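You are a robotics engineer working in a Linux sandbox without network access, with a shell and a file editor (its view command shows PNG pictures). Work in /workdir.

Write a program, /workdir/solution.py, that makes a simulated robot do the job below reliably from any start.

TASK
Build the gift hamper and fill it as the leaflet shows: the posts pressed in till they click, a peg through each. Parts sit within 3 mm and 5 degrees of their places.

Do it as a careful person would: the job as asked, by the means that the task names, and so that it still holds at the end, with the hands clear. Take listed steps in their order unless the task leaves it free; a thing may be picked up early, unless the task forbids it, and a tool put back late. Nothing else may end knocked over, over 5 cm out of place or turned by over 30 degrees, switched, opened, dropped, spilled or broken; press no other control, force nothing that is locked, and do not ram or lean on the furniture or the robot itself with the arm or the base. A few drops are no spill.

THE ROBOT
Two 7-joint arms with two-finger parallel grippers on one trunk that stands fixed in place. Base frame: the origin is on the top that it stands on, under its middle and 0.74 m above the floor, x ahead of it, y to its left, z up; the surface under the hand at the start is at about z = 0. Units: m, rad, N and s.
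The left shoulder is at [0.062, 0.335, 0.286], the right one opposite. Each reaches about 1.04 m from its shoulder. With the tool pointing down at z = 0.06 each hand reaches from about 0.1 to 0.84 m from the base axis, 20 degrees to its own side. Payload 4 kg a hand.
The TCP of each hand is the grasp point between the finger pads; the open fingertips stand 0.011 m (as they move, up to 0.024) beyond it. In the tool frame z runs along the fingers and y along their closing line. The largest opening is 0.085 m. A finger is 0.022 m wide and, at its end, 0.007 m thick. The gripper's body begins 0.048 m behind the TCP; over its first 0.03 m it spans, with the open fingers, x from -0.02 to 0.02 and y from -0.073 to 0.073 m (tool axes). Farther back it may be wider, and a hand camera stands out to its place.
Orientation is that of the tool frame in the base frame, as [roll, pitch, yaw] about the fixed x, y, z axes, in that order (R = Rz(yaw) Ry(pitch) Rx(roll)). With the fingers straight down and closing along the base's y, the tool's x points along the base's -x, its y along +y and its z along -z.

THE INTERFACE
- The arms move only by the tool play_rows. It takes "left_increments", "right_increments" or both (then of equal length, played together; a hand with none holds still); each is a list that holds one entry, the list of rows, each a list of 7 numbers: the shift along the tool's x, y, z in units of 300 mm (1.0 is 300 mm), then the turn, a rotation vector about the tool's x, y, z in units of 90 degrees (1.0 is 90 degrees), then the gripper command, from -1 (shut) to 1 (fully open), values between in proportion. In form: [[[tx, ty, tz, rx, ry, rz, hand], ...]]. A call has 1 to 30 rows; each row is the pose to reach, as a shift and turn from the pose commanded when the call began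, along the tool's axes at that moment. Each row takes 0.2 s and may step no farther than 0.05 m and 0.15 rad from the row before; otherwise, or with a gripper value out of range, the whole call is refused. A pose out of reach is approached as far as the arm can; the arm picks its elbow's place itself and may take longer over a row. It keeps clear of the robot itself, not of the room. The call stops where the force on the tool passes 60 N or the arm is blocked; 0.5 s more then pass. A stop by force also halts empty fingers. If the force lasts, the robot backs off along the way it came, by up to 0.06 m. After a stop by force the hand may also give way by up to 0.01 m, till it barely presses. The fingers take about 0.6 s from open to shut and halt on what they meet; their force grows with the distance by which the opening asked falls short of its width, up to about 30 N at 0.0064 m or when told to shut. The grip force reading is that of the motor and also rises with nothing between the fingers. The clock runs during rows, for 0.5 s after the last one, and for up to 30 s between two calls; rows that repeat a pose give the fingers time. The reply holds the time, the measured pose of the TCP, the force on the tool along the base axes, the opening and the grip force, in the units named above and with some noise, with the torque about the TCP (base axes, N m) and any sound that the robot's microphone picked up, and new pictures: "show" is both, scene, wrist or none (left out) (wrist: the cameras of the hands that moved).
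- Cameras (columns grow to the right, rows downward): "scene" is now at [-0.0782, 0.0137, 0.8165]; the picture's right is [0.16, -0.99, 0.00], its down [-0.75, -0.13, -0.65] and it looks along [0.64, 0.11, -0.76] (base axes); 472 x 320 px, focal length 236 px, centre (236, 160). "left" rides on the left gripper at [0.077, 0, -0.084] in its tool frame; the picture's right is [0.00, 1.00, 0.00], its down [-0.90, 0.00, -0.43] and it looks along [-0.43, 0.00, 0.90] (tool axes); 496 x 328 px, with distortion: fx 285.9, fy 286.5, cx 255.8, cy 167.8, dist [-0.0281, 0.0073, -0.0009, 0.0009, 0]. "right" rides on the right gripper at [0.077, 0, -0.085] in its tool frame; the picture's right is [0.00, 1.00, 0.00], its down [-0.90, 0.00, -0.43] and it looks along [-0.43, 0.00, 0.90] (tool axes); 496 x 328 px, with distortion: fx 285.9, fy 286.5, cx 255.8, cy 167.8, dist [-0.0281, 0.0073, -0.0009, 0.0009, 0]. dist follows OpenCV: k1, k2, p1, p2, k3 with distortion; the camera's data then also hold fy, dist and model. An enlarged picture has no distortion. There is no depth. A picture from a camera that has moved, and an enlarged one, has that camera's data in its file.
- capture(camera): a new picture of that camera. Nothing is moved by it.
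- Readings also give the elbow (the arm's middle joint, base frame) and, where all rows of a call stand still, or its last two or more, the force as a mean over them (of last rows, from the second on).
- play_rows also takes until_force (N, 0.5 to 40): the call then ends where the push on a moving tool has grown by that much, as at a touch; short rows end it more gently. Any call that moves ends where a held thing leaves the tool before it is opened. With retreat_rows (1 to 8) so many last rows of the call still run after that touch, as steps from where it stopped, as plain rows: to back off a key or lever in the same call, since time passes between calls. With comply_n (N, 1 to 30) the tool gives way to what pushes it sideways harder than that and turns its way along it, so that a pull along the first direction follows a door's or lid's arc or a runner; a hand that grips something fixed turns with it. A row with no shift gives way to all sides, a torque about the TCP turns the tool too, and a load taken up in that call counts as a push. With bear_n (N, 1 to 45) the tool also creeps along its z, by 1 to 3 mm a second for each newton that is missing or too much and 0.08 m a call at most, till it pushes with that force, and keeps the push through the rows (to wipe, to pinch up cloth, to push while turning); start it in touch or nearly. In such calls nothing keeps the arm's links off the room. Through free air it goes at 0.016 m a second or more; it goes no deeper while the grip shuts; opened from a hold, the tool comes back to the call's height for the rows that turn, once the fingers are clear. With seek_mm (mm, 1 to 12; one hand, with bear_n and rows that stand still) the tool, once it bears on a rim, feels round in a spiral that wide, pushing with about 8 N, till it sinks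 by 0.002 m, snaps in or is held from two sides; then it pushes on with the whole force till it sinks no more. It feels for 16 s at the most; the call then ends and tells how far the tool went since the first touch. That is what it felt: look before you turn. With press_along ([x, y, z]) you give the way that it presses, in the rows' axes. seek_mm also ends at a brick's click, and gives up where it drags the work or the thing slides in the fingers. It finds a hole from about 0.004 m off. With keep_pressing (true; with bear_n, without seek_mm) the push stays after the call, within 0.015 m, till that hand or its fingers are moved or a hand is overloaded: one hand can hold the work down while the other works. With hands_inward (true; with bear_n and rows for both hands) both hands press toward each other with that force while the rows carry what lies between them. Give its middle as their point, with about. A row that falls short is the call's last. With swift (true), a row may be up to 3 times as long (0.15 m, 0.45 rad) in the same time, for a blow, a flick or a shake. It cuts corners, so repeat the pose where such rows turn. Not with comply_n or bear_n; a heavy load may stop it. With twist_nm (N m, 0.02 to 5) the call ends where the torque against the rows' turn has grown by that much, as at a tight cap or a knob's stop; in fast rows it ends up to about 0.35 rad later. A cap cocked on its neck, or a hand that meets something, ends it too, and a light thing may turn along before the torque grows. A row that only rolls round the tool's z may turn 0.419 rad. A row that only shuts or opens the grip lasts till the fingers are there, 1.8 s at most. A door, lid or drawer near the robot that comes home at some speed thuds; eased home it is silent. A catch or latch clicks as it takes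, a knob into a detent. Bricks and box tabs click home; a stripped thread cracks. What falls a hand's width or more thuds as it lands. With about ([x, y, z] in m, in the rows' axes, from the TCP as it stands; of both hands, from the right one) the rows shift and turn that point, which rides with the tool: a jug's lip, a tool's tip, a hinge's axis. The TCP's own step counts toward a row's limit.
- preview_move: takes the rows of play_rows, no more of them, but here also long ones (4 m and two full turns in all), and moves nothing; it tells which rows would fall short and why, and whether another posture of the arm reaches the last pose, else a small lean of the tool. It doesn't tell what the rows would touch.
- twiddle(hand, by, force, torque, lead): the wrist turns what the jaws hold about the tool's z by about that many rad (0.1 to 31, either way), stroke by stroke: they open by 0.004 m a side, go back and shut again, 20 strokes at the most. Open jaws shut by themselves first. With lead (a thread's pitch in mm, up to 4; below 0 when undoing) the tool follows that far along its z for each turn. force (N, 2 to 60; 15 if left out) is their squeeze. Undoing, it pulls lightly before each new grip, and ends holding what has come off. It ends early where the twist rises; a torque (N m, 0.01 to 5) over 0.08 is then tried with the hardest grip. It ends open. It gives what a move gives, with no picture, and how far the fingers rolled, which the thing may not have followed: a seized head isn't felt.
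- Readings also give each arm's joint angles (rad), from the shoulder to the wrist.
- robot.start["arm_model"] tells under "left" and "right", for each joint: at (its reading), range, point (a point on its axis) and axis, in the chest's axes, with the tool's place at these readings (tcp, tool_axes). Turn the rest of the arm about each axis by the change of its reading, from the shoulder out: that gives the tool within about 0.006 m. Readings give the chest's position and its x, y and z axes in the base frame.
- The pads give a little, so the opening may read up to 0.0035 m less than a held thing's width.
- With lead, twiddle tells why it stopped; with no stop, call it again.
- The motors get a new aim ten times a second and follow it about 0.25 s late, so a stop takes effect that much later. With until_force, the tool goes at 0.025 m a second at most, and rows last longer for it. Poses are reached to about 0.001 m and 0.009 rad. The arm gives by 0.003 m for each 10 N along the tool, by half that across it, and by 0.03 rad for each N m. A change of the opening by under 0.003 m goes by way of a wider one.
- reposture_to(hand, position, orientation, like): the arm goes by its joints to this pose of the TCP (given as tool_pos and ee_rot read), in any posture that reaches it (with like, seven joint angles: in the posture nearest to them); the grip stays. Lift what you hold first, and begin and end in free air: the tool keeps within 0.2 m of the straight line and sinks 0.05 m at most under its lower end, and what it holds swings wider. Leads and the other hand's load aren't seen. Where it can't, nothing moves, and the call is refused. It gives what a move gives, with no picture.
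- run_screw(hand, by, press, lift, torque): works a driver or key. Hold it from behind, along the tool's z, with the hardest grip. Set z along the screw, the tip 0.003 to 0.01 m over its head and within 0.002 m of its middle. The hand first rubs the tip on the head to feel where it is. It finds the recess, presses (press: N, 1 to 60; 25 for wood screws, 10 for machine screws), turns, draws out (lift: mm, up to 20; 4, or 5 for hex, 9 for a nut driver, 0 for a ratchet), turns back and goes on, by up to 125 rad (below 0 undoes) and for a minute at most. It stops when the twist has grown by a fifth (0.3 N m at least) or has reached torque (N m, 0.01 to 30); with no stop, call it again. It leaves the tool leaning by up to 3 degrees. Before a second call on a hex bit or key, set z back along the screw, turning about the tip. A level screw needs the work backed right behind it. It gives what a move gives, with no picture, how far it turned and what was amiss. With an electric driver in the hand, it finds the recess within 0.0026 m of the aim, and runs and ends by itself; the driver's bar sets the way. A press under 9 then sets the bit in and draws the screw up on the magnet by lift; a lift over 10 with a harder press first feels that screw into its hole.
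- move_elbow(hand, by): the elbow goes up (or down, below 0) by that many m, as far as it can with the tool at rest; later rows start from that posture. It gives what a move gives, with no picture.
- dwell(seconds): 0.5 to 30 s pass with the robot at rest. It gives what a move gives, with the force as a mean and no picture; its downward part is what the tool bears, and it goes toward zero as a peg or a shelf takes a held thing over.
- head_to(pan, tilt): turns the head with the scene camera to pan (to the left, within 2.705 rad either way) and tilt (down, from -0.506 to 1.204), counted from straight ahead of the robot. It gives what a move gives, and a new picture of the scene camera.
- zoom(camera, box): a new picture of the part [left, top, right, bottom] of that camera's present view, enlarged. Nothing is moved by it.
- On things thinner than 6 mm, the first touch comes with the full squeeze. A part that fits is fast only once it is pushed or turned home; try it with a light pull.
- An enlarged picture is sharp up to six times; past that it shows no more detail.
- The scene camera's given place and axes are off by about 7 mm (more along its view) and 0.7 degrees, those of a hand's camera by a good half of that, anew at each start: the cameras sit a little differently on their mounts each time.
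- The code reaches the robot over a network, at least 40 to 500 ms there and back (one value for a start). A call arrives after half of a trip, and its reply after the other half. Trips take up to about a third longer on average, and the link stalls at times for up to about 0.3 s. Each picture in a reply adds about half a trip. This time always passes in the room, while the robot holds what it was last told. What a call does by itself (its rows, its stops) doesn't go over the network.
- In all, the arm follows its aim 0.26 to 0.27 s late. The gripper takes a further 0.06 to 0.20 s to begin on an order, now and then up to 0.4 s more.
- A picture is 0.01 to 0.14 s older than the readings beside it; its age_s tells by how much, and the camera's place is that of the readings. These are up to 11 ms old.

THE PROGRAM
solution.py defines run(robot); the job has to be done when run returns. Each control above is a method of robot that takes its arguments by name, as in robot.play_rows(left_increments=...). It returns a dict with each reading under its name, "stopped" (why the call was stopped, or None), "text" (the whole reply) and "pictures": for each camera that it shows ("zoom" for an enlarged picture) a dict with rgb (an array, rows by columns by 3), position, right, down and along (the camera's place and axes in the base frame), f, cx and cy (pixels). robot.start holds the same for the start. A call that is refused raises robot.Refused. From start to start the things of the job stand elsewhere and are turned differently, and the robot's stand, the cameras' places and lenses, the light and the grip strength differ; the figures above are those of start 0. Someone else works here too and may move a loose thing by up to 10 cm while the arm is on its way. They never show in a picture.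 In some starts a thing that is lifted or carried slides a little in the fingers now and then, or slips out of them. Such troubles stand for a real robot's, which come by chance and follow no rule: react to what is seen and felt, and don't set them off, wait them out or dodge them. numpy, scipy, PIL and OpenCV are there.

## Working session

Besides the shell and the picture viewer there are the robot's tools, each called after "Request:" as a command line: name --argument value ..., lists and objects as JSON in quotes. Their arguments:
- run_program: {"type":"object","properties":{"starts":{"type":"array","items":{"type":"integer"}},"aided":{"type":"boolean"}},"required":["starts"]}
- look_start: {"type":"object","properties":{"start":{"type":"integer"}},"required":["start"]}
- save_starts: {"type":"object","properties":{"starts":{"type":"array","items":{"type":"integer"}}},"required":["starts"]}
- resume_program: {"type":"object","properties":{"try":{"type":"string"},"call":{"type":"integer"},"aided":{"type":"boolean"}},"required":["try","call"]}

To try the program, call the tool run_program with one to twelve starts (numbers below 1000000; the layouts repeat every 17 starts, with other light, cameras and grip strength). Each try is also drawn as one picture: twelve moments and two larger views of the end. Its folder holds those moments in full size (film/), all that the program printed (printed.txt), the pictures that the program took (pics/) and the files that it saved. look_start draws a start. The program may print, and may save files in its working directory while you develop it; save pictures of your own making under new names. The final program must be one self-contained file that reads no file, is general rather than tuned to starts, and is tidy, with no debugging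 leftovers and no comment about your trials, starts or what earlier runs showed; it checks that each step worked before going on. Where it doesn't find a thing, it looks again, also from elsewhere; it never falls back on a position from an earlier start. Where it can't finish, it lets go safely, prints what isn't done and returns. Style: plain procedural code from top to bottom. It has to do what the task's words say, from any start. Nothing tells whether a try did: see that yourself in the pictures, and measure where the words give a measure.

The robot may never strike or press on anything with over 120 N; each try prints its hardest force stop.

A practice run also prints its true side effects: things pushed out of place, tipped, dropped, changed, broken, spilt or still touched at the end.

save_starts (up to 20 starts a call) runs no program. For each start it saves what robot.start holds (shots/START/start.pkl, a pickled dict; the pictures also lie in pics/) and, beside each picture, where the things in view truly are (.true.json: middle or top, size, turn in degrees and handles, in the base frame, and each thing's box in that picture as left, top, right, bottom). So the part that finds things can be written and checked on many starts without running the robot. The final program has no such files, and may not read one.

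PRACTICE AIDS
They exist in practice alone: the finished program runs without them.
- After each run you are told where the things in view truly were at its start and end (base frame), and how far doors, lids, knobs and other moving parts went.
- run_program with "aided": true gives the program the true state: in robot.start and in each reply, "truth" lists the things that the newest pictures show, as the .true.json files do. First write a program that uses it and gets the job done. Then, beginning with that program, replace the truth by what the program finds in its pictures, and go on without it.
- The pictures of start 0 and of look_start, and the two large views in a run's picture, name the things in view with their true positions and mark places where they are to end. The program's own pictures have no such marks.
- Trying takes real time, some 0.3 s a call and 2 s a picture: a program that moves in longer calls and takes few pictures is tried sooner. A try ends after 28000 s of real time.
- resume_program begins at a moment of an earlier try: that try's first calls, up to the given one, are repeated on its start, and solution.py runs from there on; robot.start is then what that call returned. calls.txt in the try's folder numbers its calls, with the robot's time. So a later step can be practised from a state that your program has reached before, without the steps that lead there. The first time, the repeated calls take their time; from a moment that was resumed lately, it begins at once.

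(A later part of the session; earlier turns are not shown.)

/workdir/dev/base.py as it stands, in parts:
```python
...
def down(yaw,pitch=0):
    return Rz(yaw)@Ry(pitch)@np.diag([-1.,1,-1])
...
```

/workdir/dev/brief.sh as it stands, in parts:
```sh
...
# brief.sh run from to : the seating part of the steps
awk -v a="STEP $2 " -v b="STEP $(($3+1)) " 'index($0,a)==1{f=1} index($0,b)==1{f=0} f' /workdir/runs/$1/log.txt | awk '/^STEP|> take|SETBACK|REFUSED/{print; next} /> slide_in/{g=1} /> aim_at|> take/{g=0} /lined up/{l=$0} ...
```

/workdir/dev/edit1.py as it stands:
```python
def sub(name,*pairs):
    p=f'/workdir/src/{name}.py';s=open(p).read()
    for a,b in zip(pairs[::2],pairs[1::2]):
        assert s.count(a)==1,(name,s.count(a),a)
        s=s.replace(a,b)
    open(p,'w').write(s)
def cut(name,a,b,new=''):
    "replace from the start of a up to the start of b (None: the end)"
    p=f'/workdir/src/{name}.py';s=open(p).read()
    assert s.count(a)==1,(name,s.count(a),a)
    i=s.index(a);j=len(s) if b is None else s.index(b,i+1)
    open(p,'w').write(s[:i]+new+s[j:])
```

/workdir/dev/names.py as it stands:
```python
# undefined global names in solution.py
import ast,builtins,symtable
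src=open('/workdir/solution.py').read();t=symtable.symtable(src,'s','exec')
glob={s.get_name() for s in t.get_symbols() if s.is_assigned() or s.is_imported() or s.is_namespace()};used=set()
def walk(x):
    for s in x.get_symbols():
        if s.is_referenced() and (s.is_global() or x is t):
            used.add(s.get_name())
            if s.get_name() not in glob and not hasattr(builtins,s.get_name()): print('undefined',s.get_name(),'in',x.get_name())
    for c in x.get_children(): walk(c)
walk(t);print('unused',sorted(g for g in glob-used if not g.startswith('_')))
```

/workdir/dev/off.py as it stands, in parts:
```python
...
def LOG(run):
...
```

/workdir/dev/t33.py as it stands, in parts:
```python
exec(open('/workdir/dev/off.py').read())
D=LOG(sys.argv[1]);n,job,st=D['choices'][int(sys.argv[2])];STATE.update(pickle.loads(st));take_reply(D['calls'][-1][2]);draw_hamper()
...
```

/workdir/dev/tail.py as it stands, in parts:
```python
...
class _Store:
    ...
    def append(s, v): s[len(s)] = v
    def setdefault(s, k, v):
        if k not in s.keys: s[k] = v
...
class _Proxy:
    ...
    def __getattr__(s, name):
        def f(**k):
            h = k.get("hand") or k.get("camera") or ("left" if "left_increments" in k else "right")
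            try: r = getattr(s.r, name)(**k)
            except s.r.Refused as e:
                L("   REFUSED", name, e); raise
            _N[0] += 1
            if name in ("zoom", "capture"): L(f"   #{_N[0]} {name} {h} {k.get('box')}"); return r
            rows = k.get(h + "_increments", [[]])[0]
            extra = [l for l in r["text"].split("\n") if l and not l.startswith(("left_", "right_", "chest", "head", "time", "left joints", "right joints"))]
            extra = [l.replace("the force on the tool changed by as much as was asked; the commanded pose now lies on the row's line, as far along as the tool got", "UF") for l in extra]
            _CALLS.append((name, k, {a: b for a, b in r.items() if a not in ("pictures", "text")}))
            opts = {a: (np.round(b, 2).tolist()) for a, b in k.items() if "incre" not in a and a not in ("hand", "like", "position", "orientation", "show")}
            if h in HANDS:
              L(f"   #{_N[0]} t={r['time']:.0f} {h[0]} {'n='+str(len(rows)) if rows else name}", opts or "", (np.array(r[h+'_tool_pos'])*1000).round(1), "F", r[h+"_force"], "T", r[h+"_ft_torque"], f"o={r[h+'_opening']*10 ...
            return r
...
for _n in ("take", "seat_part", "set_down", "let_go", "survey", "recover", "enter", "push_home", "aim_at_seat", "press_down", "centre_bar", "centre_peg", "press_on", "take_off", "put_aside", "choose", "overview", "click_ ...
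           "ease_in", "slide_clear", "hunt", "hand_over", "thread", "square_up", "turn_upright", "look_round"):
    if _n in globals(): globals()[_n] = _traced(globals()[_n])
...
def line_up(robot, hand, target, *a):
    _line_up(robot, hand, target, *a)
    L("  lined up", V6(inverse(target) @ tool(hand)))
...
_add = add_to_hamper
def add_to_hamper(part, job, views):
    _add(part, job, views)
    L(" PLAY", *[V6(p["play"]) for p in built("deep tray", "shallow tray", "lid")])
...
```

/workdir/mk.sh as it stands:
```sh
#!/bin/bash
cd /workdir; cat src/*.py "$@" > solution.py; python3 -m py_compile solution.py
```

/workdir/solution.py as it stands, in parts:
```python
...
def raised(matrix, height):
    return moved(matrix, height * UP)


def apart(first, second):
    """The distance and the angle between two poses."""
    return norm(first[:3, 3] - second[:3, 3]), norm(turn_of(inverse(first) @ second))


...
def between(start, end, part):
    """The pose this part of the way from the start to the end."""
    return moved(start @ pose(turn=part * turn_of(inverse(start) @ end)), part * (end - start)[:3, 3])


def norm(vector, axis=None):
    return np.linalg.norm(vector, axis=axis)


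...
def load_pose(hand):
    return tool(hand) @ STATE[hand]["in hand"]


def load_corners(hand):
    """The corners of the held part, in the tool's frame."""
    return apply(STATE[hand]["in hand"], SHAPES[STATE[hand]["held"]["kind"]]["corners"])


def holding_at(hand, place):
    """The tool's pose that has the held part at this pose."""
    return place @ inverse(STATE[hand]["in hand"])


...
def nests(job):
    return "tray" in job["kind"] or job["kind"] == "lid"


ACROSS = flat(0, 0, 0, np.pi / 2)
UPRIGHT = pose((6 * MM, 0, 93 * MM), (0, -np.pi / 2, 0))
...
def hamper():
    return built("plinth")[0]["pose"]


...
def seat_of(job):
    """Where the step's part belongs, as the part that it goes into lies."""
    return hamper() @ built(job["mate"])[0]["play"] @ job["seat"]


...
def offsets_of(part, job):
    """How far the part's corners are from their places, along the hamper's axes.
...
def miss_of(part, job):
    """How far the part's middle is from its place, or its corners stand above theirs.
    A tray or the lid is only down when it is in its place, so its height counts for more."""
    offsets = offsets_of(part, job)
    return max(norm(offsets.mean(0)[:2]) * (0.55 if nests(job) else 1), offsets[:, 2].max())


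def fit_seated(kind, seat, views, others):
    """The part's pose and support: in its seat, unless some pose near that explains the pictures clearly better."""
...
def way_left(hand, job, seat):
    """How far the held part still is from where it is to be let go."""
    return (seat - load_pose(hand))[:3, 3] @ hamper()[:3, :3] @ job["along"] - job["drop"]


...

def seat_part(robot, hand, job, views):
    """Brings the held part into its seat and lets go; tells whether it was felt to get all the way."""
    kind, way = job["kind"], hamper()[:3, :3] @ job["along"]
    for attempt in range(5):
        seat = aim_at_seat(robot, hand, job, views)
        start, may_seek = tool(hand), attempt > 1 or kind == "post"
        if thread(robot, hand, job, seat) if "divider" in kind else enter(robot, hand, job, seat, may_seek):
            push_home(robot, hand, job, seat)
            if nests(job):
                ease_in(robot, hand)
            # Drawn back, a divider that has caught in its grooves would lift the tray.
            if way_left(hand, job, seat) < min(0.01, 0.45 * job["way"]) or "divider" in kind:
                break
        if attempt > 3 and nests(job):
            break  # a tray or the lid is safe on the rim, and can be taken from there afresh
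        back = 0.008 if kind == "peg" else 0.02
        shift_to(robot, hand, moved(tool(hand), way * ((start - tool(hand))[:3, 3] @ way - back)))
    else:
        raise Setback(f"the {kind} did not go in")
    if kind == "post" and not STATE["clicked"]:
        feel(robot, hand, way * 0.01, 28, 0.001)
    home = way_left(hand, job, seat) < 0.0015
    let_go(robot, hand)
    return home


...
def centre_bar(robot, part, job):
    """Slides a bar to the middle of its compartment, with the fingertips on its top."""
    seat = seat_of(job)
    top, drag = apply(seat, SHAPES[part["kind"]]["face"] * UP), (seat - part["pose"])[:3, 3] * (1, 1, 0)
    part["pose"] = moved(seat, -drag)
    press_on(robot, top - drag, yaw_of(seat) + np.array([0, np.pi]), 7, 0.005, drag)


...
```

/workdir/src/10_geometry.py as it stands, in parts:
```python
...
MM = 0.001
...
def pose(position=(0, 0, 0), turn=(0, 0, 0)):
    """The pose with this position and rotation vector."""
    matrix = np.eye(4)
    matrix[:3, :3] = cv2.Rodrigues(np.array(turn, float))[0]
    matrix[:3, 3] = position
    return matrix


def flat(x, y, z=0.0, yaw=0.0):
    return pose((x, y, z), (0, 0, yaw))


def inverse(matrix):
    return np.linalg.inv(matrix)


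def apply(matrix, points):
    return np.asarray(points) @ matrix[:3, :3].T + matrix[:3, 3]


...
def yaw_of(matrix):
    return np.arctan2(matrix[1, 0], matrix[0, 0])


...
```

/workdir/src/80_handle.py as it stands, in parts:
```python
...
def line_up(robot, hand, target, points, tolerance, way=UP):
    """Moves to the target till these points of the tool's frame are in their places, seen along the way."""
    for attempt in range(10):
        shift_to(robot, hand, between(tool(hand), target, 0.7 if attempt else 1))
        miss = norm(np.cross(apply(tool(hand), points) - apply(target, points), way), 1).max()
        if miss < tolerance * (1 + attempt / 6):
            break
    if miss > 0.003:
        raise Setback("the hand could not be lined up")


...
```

View /workdir/runs/028_start402/film.png

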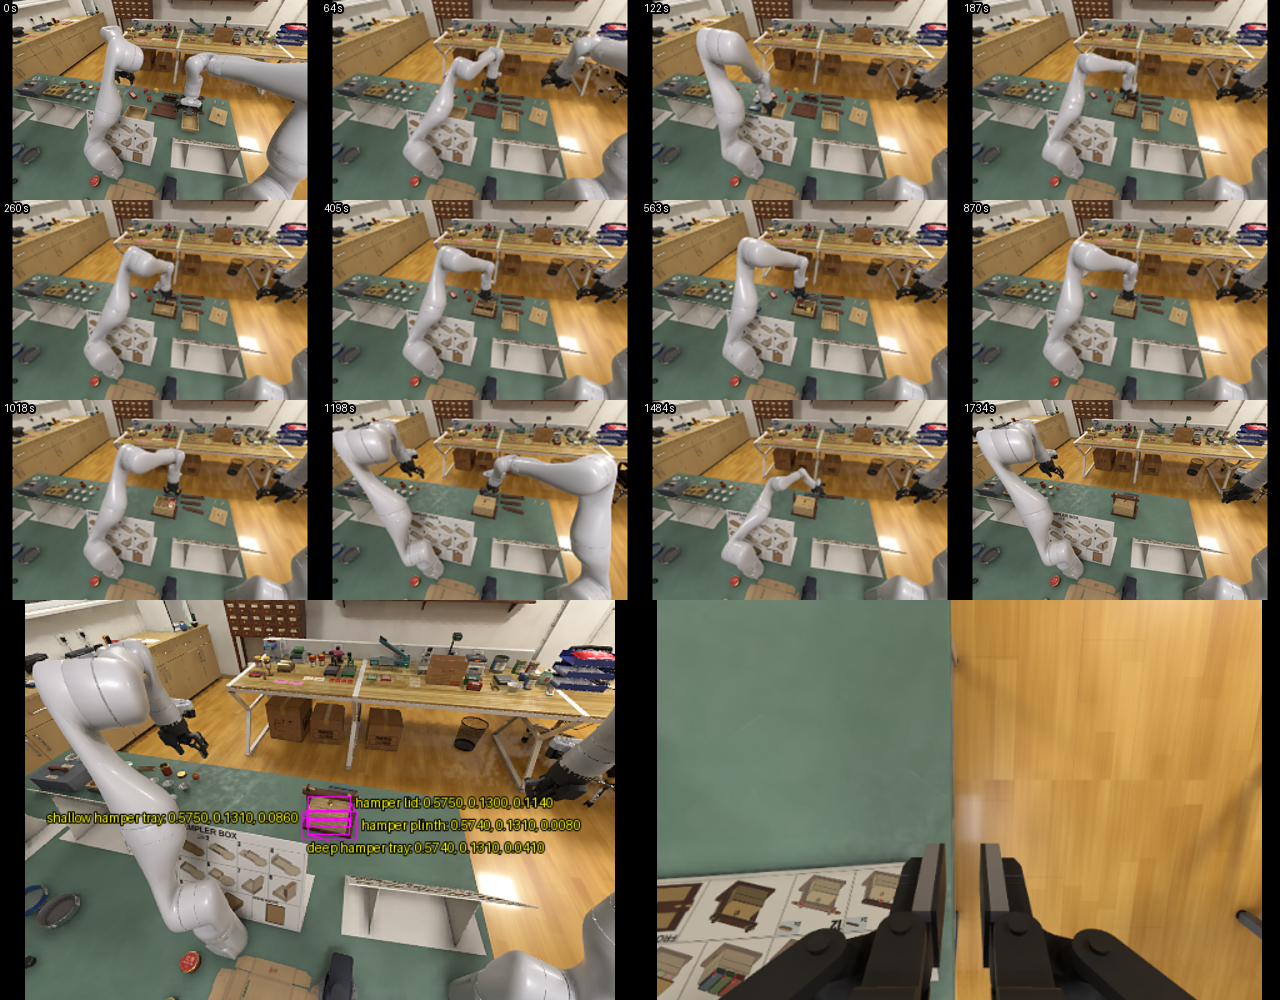

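```bash
cd /workdir && cat > dev/t34.py <<'E'
import re,glob,numpy as np
np.set_printoptions(suppress=True,precision=2,linewidth=200)
num=lambda s:[np.array(list(map(float,x.split()))) for x in re.findall(r'\[([^\]]*)\]',s)]
R={}
for f in sorted(glob.glob('/workdir/runs/02[24]_*/log.txt')):
    last=None;first={};step=None;rec=[];plays=None
    for l in open(f):
        if l.startswith('STEP'): step=int(l.split()[1])
        if l.startswith(' SEATED'):
            last=(l.split('miss')[0][8:].strip(),num(l)[0]);first.setdefault(step,last[1])
        if l.startswith(' PLAY') and last:
            p=num(l)[::2];k=last[0];d=last[1].copy();f0=first[step].copy()
            if 'bar' in k or 'divider' in k and 'long' not in k: d=np.array([-d[1],d[0],d[2]]);f0=np.array([-f0[1],f0[0],f0[2]])
            pl=p[1] if ('bar' in k or 'plain' in k) else p[0] if ('jar' in k or 'divider' in k) else 0*p[0]
            R.setdefault(k,[]).append(np.r_[d[:2],(d+pl)[:2],f0[:2]]);last=None;plays=p
    if plays is not None and len(plays)==3: R.setdefault('plays',[]).append(np.concatenate([q[:2] for q in plays]))
for k,v in R.items():
    v=np.array(v);n=[np.hypot(v[:,i],v[:,i+1]) for i in (0,2,4)]
    print(f'{k:14s}',len(v),'mean',v.mean(0),'sd',v.std(0),'\n    ',*[np.sort(x)[-5:] for x in n])
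E
python3 dev/t34.py
```

```text
deep tray      22 mean [-0.17  0.11 -0.17  0.11 -0.17  0.11] sd [0.47 0.54 0.47 0.54 0.47 0.54] 
     [0.91 0.96 1.02 1.04 1.31] [0.91 0.96 1.02 1.04 1.31] [0.91 0.96 1.02 1.04 1.31]
long divider   21 mean [-0.07  0.09 -0.26  0.19 -0.07  0.09] sd [0.37 0.22 0.8  0.65 0.37 0.22] 
     [0.57 0.59 0.59 0.62 0.65] [1.29 1.3  1.42 1.51 1.52] [0.57 0.59 0.59 0.62 0.65]
short divider  21 mean [ 0.1   0.23 -0.07  0.28  0.1   0.23] sd [0.21 0.35 0.61 0.78 0.21 0.35] 
     [0.58 0.65 0.72 0.73 0.93] [1.28 1.42 1.51 1.58 1.59] [0.58 0.65 0.72 0.73 0.93]
pale jar       42 mean [-0.03  0.05 -0.09  0.   -0.07  0.1 ] sd [0.61 0.63 0.8  0.82 0.73 0.65] 
     [1.33 1.59 1.59 1.61 1.78] [1.68 1.69 2.   2.16 2.26] [1.59 1.59 1.78 2.31 2.44]
dark jar       42 mean [-0.06  0.16 -0.09  0.09 -0.06  0.16] sd [0.69 0.67 0.95 0.99 0.69 0.67] 
     [1.51 1.54 1.6  1.9  1.92] [2.19 2.22 2.31 2.39 2.97] [1.51 1.54 1.6  1.9  1.92]
shallow tray   21 mean [-0.1   0.04 -0.1   0.04 -0.1   0.04] sd [0.59 0.41 0.59 0.41 0.59 0.41] 
     [0.89 0.92 0.95 0.96 1.03] [0.89 0.92 0.95 0.96 1.03] [0.89 0.92 0.95 0.96 1.03]
plain divider  41 mean [-0.06  0.17  0.16  0.17 -0.06  0.17] sd [0.25 0.37 0.66 0.96 0.25 0.37] 
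     [0.67 0.72 0.73 0.75 0.82] [1.68 1.7  1.89 2.05 2.23] [0.67 0.72 0.73 0.75 0.82]
red bar        20 mean [-0.04 -0.22  0.24 -0.18 -0.04 -0.22] sd [0.77 0.82 1.04 0.97 0.77 0.82] 
     [1.57 1.62 1.71 1.78 2.  ] [1.67 1.95 1.97 2.18 2.72] [1.57 1.62 1.71 1.78 2.  ]
green bar      20 mean [ 0.   -0.26  0.28 -0.2  -0.02 -0.33] sd [0.81 0.66 1.05 0.91 0.84 0.77] 
     [1.24 1.35 1.53 1.62 1.8 ] [1.81 1.99 2.09 2.34 2.88] [1.35 1.53 1.62 1.8  2.52]
blue bar       20 mean [ 0.08 -0.49  0.16 -0.51  0.18 -0.59] sd [0.69 0.66 0.82 0.84 0.82 0.78] 
     [1.14 1.14 1.67 2.08 2.11] [1.36 1.43 1.81 2.24 3.22] [1.14 1.67 2.08 2.69 2.78]
lid            20 mean [-0.13  0.07 -0.13  0.07 -0.13  0.07] sd [0.47 0.81 0.47 0.81 0.47 0.81] 
     [1.15 1.34 1.35 1.45 1.54] [1.15 1.34 1.35 1.45 1.54] [1.15 1.34 1.35 1.45 1.54]
post           40 mean [ 0.2  -0.05  0.2  -0.05  0.2  -0.05] sd [0.19 0.34 0.19 0.34 0.19 0.34] 
     [0.65 0.68 0.81 0.82 0.88] [0.65 0.68 0.81 0.82 0.88] [0.65 0.68 0.81 0.82 0.88]
rail           20 mean [-0.14 -0.2  -0.14 -0.2  -0.14 -0.2 ] sd [0.58 0.4  0.58 0.4  0.58 0.4 ] 
     [0.86 0.87 0.9  0.97 1.2 ] [0.86 0.87 0.9  0.97 1.2 ] [0.86 0.87 0.9  0.97 1.2 ]
peg            40 mean [0.18 0.15 0.18 0.15 0.23 0.12] sd [0.81 0.4  0.81 0.4  1.03 0.39] 
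     [1.54 1.6  1.64 1.65 1.78] [1.54 1.6  1.64 1.65 1.78] [1.65 1.78 1.85 2.51 2.86]
plays          20 mean [ 0.32  0.04 -0.21 -0.01  0.2   0.01] sd [0.78 0.67 0.92 0.91 0.76 0.96] 
     [1.26 1.31 1.61 1.65 1.9 ] [1.83 1.87 1.9  1.97 2.  ] [1.63 1.64 1.7  1.92 2.14]
```

```bash
cd /workdir && export OMP_NUM_THREADS=1 OPENBLAS_NUM_THREADS=1 && cat > dev/t35.py <<'E'
exec(open('/workdir/dev/off.py').read())
import re
np.set_printoptions(precision=2)
num=lambda s:[np.array(list(map(float,x.replace(',',' ').split()))) for x in re.findall(r'\[([^\]]*)\]',s)]
R={'jar':[],'bar':[]}
for f in sorted(glob.glob('/workdir/runs/02[24]_*/log.txt')):
    run=f.split('/')[-2];D=LOG(run);calls={}
    lines=open(f).read().split('\n');n=0;k=-1;idx={}
    for l in lines:
        m=re.match(r' +#(\d+) t=',l)
        if m: k+=1;idx[int(m.group(1))]=k
    st=D['state'];yaw=yaw_of([p for p in st['parts'] if p['kind']=='plinth'][0]['pose'])
    def T(n,h):
        r=D['calls'][idx[n]][2];return pose(r[h+'_tool_pos'],Rotation.from_euler('xyz',r[h+'_ee_rot']).as_rotvec())
    rec=None
    for l in lines:
        m=re.match(r' +#(\d+) t=\d+ (.)',l)
        if m: n=int(m.group(1));h={'l':'left','r':'right'}[m.group(2)]
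        if 'lined up' in l: lined=(n,h,num(l))
        if '> enter' in l and ('jar' in l or 'bar' in l): rec={'lined':lined}
        if '> let_go' in l and rec: rec['go']=n
        if 'SETBACK' in l: rec=None
        if l.startswith(' SEATED') and rec and 'go' in rec:
            kind=l.split('miss')[0].split()[-1];d=num(l)[0]
            if kind=='bar': d=np.array([-d[1],d[0],d[2]])
            n0,h0,(dp,dr)=rec['lined'];target=T(n0,h0)@inverse(pose(dp*MM,dr*MM));pt=(0,0,0.035)
            Rz=flat(0,0,0,-yaw)[:3,:3]
            e=[(Rz@(apply(T(q,h0),pt)-apply(target,pt)))[:2]/MM for q in (n0,rec['go'],rec['go']+1)]
            R[kind].append(np.r_[d[:2],e[0],e[1],e[2]]);rec=None
for k,v in R.items():
    v=np.array(v);v=v[np.abs(v).max(1)<5]
    print(k,len(v),'sd seated/lined/go/opened',v.std(0),'mean',v.mean(0))
    print('   residual sd',(v[:,:2]-v[:,4:6]).std(0),(v[:,:2]-v[:,6:8]).std(0),'corr',[round(np.corrcoef(v[:,i],v[:,4+i])[0,1],2) for i in (0,1)])
E
python3 dev/t35.py
```

```text
jar 86 sd seated/lined/go/opened [0.72 0.67 0.31 0.33 0.66 0.66 0.66 0.63] mean [-0.05  0.11  0.04 -0.03  0.06 -0.07  0.12 -0.05]
   residual sd [0.5  0.51] [0.55 0.48] corr [np.float64(0.73), np.float64(0.7)]
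bar 60 sd seated/lined/go/opened [0.82 0.8  0.33 0.35 0.64 0.66 0.65 0.68] mean [ 0.04 -0.38  0.07 -0.02  0.2  -0.06  0.19 -0.15]
   residual sd [0.61 0.56] [0.57 0.49] corr [np.float64(0.67), np.float64(0.72)]
```

```bash
cd /workdir && export OMP_NUM_THREADS=1 OPENBLAS_NUM_THREADS=1 && cp -r src dev/src_bak_028 && python3 - <<'E'
exec(open('/workdir/dev/edit1.py').read())
sub('68_steps','''ACROSS = flat(''','''def has_room(job):
    return "jar" in job["kind"] or "bar" in job["kind"]


ACROSS = flat(''')
sub('70_sight','''def add_to_hamper(''','''def best_place(job, seat):
    """The middle between a part's seat in its tray and its place over the plinth, which the trays' play sets apart."""
    return between(seat, hamper() @ job["seat"], 0.5)


def add_to_hamper(''','''    A tray or the lid is only down when it is in its place, so its height counts for more."""
    offsets = offsets_of(part, job)
    return max(norm(offsets.mean(0)[:2]) * (0.55 if nests(job) else 1), offsets[:, 2].max())
''','''    A tray or the lid is only down when it is in its place, so its height counts for more.
    What has room in its tray is also measured from the plinth."""
    offsets = offsets_of(part, job)
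    from_plinth = has_room(job) * norm((part["pose"] - hamper() @ job["seat"])[:2, 3])
    return max(norm(offsets.mean(0)[:2]) * (0.55 if nests(job) else 1), from_plinth, offsets[:, 2].max())
''')
sub('80_handle','''def seat_part(''','''def centre_load(robot, hand, job, seat):
    """Lines a jar or a bar up once more where it is to be let go, since the arm strays on its way down."""
    place = best_place(job, seat)
    place = raised(place, (load_pose(hand) - place)[2, 3] + 0.0004)
    line_up(robot, hand, holding_at(hand, place), load_corners(hand), 0.0005)


def seat_part(''','''    home = way_left(hand, job, seat) < 0.0015
''','''    home = way_left(hand, job, seat) < 0.0015
    if home and has_room(job):
        centre_load(robot, hand, job, seat)
''','''    """Slides a bar to the middle of its compartment, with the fingertips on its top."""
    seat = seat_of(job)
''','''    """Slides a bar to the middle of its compartment, with the fingertips on its top."""
    seat = best_place(job, seat_of(job))
''')
E
sed -i 's/"ease_in", "slide_clear",/"ease_in", "centre_load", "slide_clear",/' dev/tail.py; ./mk.sh; python3 dev/names.py; awk 'length>120' solution.py; diff dev/final_028.py solution.py; grep -h -A14 "> push_home pale jar" runs/024_start300/log.txt | grep -v "fit\[" | cut -c1-200 | head -12; grep -h -A3 "> push_home .* jar" runs/02[24]_*/log.txt | grep -c "stopped"
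```

```text
unused ['run']
1502a1503,1506
> def has_room(job):
>     return "jar" in job["kind"] or "bar" in job["kind"]
> 
> 
1722a1727,1731
> def best_place(job, seat):
>     """The middle between a part's seat in its tray and its place over the plinth, which the trays' play sets apart."""
>     return between(seat, hamper() @ job["seat"], 0.5)
> 
> 
1815c1824,1825
<     A tray or the lid is only down when it is in its place, so its height counts for more."""
---
>     A tray or the lid is only down when it is in its place, so its height counts for more.
>     What has room in its tray is also measured from the plinth."""
1817c1827,1828
<     return max(norm(offsets.mean(0)[:2]) * (0.55 if nests(job) else 1), offsets[:, 2].max())
---
>     from_plinth = has_room(job) * norm((part["pose"] - hamper() @ job["seat"])[:2, 3])
>     return max(norm(offsets.mean(0)[:2]) * (0.55 if nests(job) else 1), from_plinth, offsets[:, 2].max())
2088a2100,2106
> def centre_load(robot, hand, job, seat):
>     """Lines a jar or a bar up once more where it is to be let go, since the arm strays on its way down."""
>     place = best_place(job, seat)
>     place = raised(place, (load_pose(hand) - place)[2, 3] + 0.0004)
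>     line_up(robot, hand, holding_at(hand, place), load_corners(hand), 0.0005)
> 
> 
2110a2129,2130
>     if home and has_room(job):
>         centre_load(robot, hand, job, seat)
2160c2180
<     seat = seat_of(job)
---
>     seat = best_place(job, seat_of(job))
 > push_home pale jar cpu 43
   #197 t=372 l n=24 {'until_force': 6} [542.8  92.9  74.2] F [-0.3, 1.0, 1.8] T [0.08, -0.02, 0.03] o=40.0/23 j3=0.11
 > let_go cpu 43
   #198 t=373 l n=1  [543.   92.9  73.3] F [-0.7, -0.3, -0.2] T [-0.01, -0.01, 0.01] o=44.0/0 j3=0.11
   #199 t=374 l n=5  [542.3  92.7 133. ] F [0.7, 0.0, 1.0] T [-0.01, 0.0, 0.02] o=44.0/0 j3=0.12
 > look_round cpu 43
   #200 t=378 l n=17  [517.9  76.5 174.5] F [-0.2, 0.4, 0.1] T [-0.01, 0.0, 0.0] o=44.0/0 j3=-0.32
   #201 t=380 l n=1  [517.8  76.5 174.1] F [-0.6, -0.1, -0.2] T [0.01, 0.03, 0.01] o=84.9/0 j3=-0.32
   #202 zoom left [0, 36, 440, 328]
   #203 t=383 l n=13  [533.3 100.6 174. ] F [0.1, -0.4, 0.4] T [-0.01, 0.07, -0.01] o=84.9/0 j3=0.03
   #204 t=386 l n=12  [544.9 119.8 174.5] F [0.0, -0.2, -0.6] T [-0.01, -0.04, 0.02] o=84.9/0 j3=0.33
   #205 zoom left [27, 0, 445, 276]
4
```

```bash
cd /workdir && ./mk.sh && cp solution.py dev/final_029.py && md5sum solution.py
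```

```text
679d80007fc988857fabf0c998b3af00  solution.py
```

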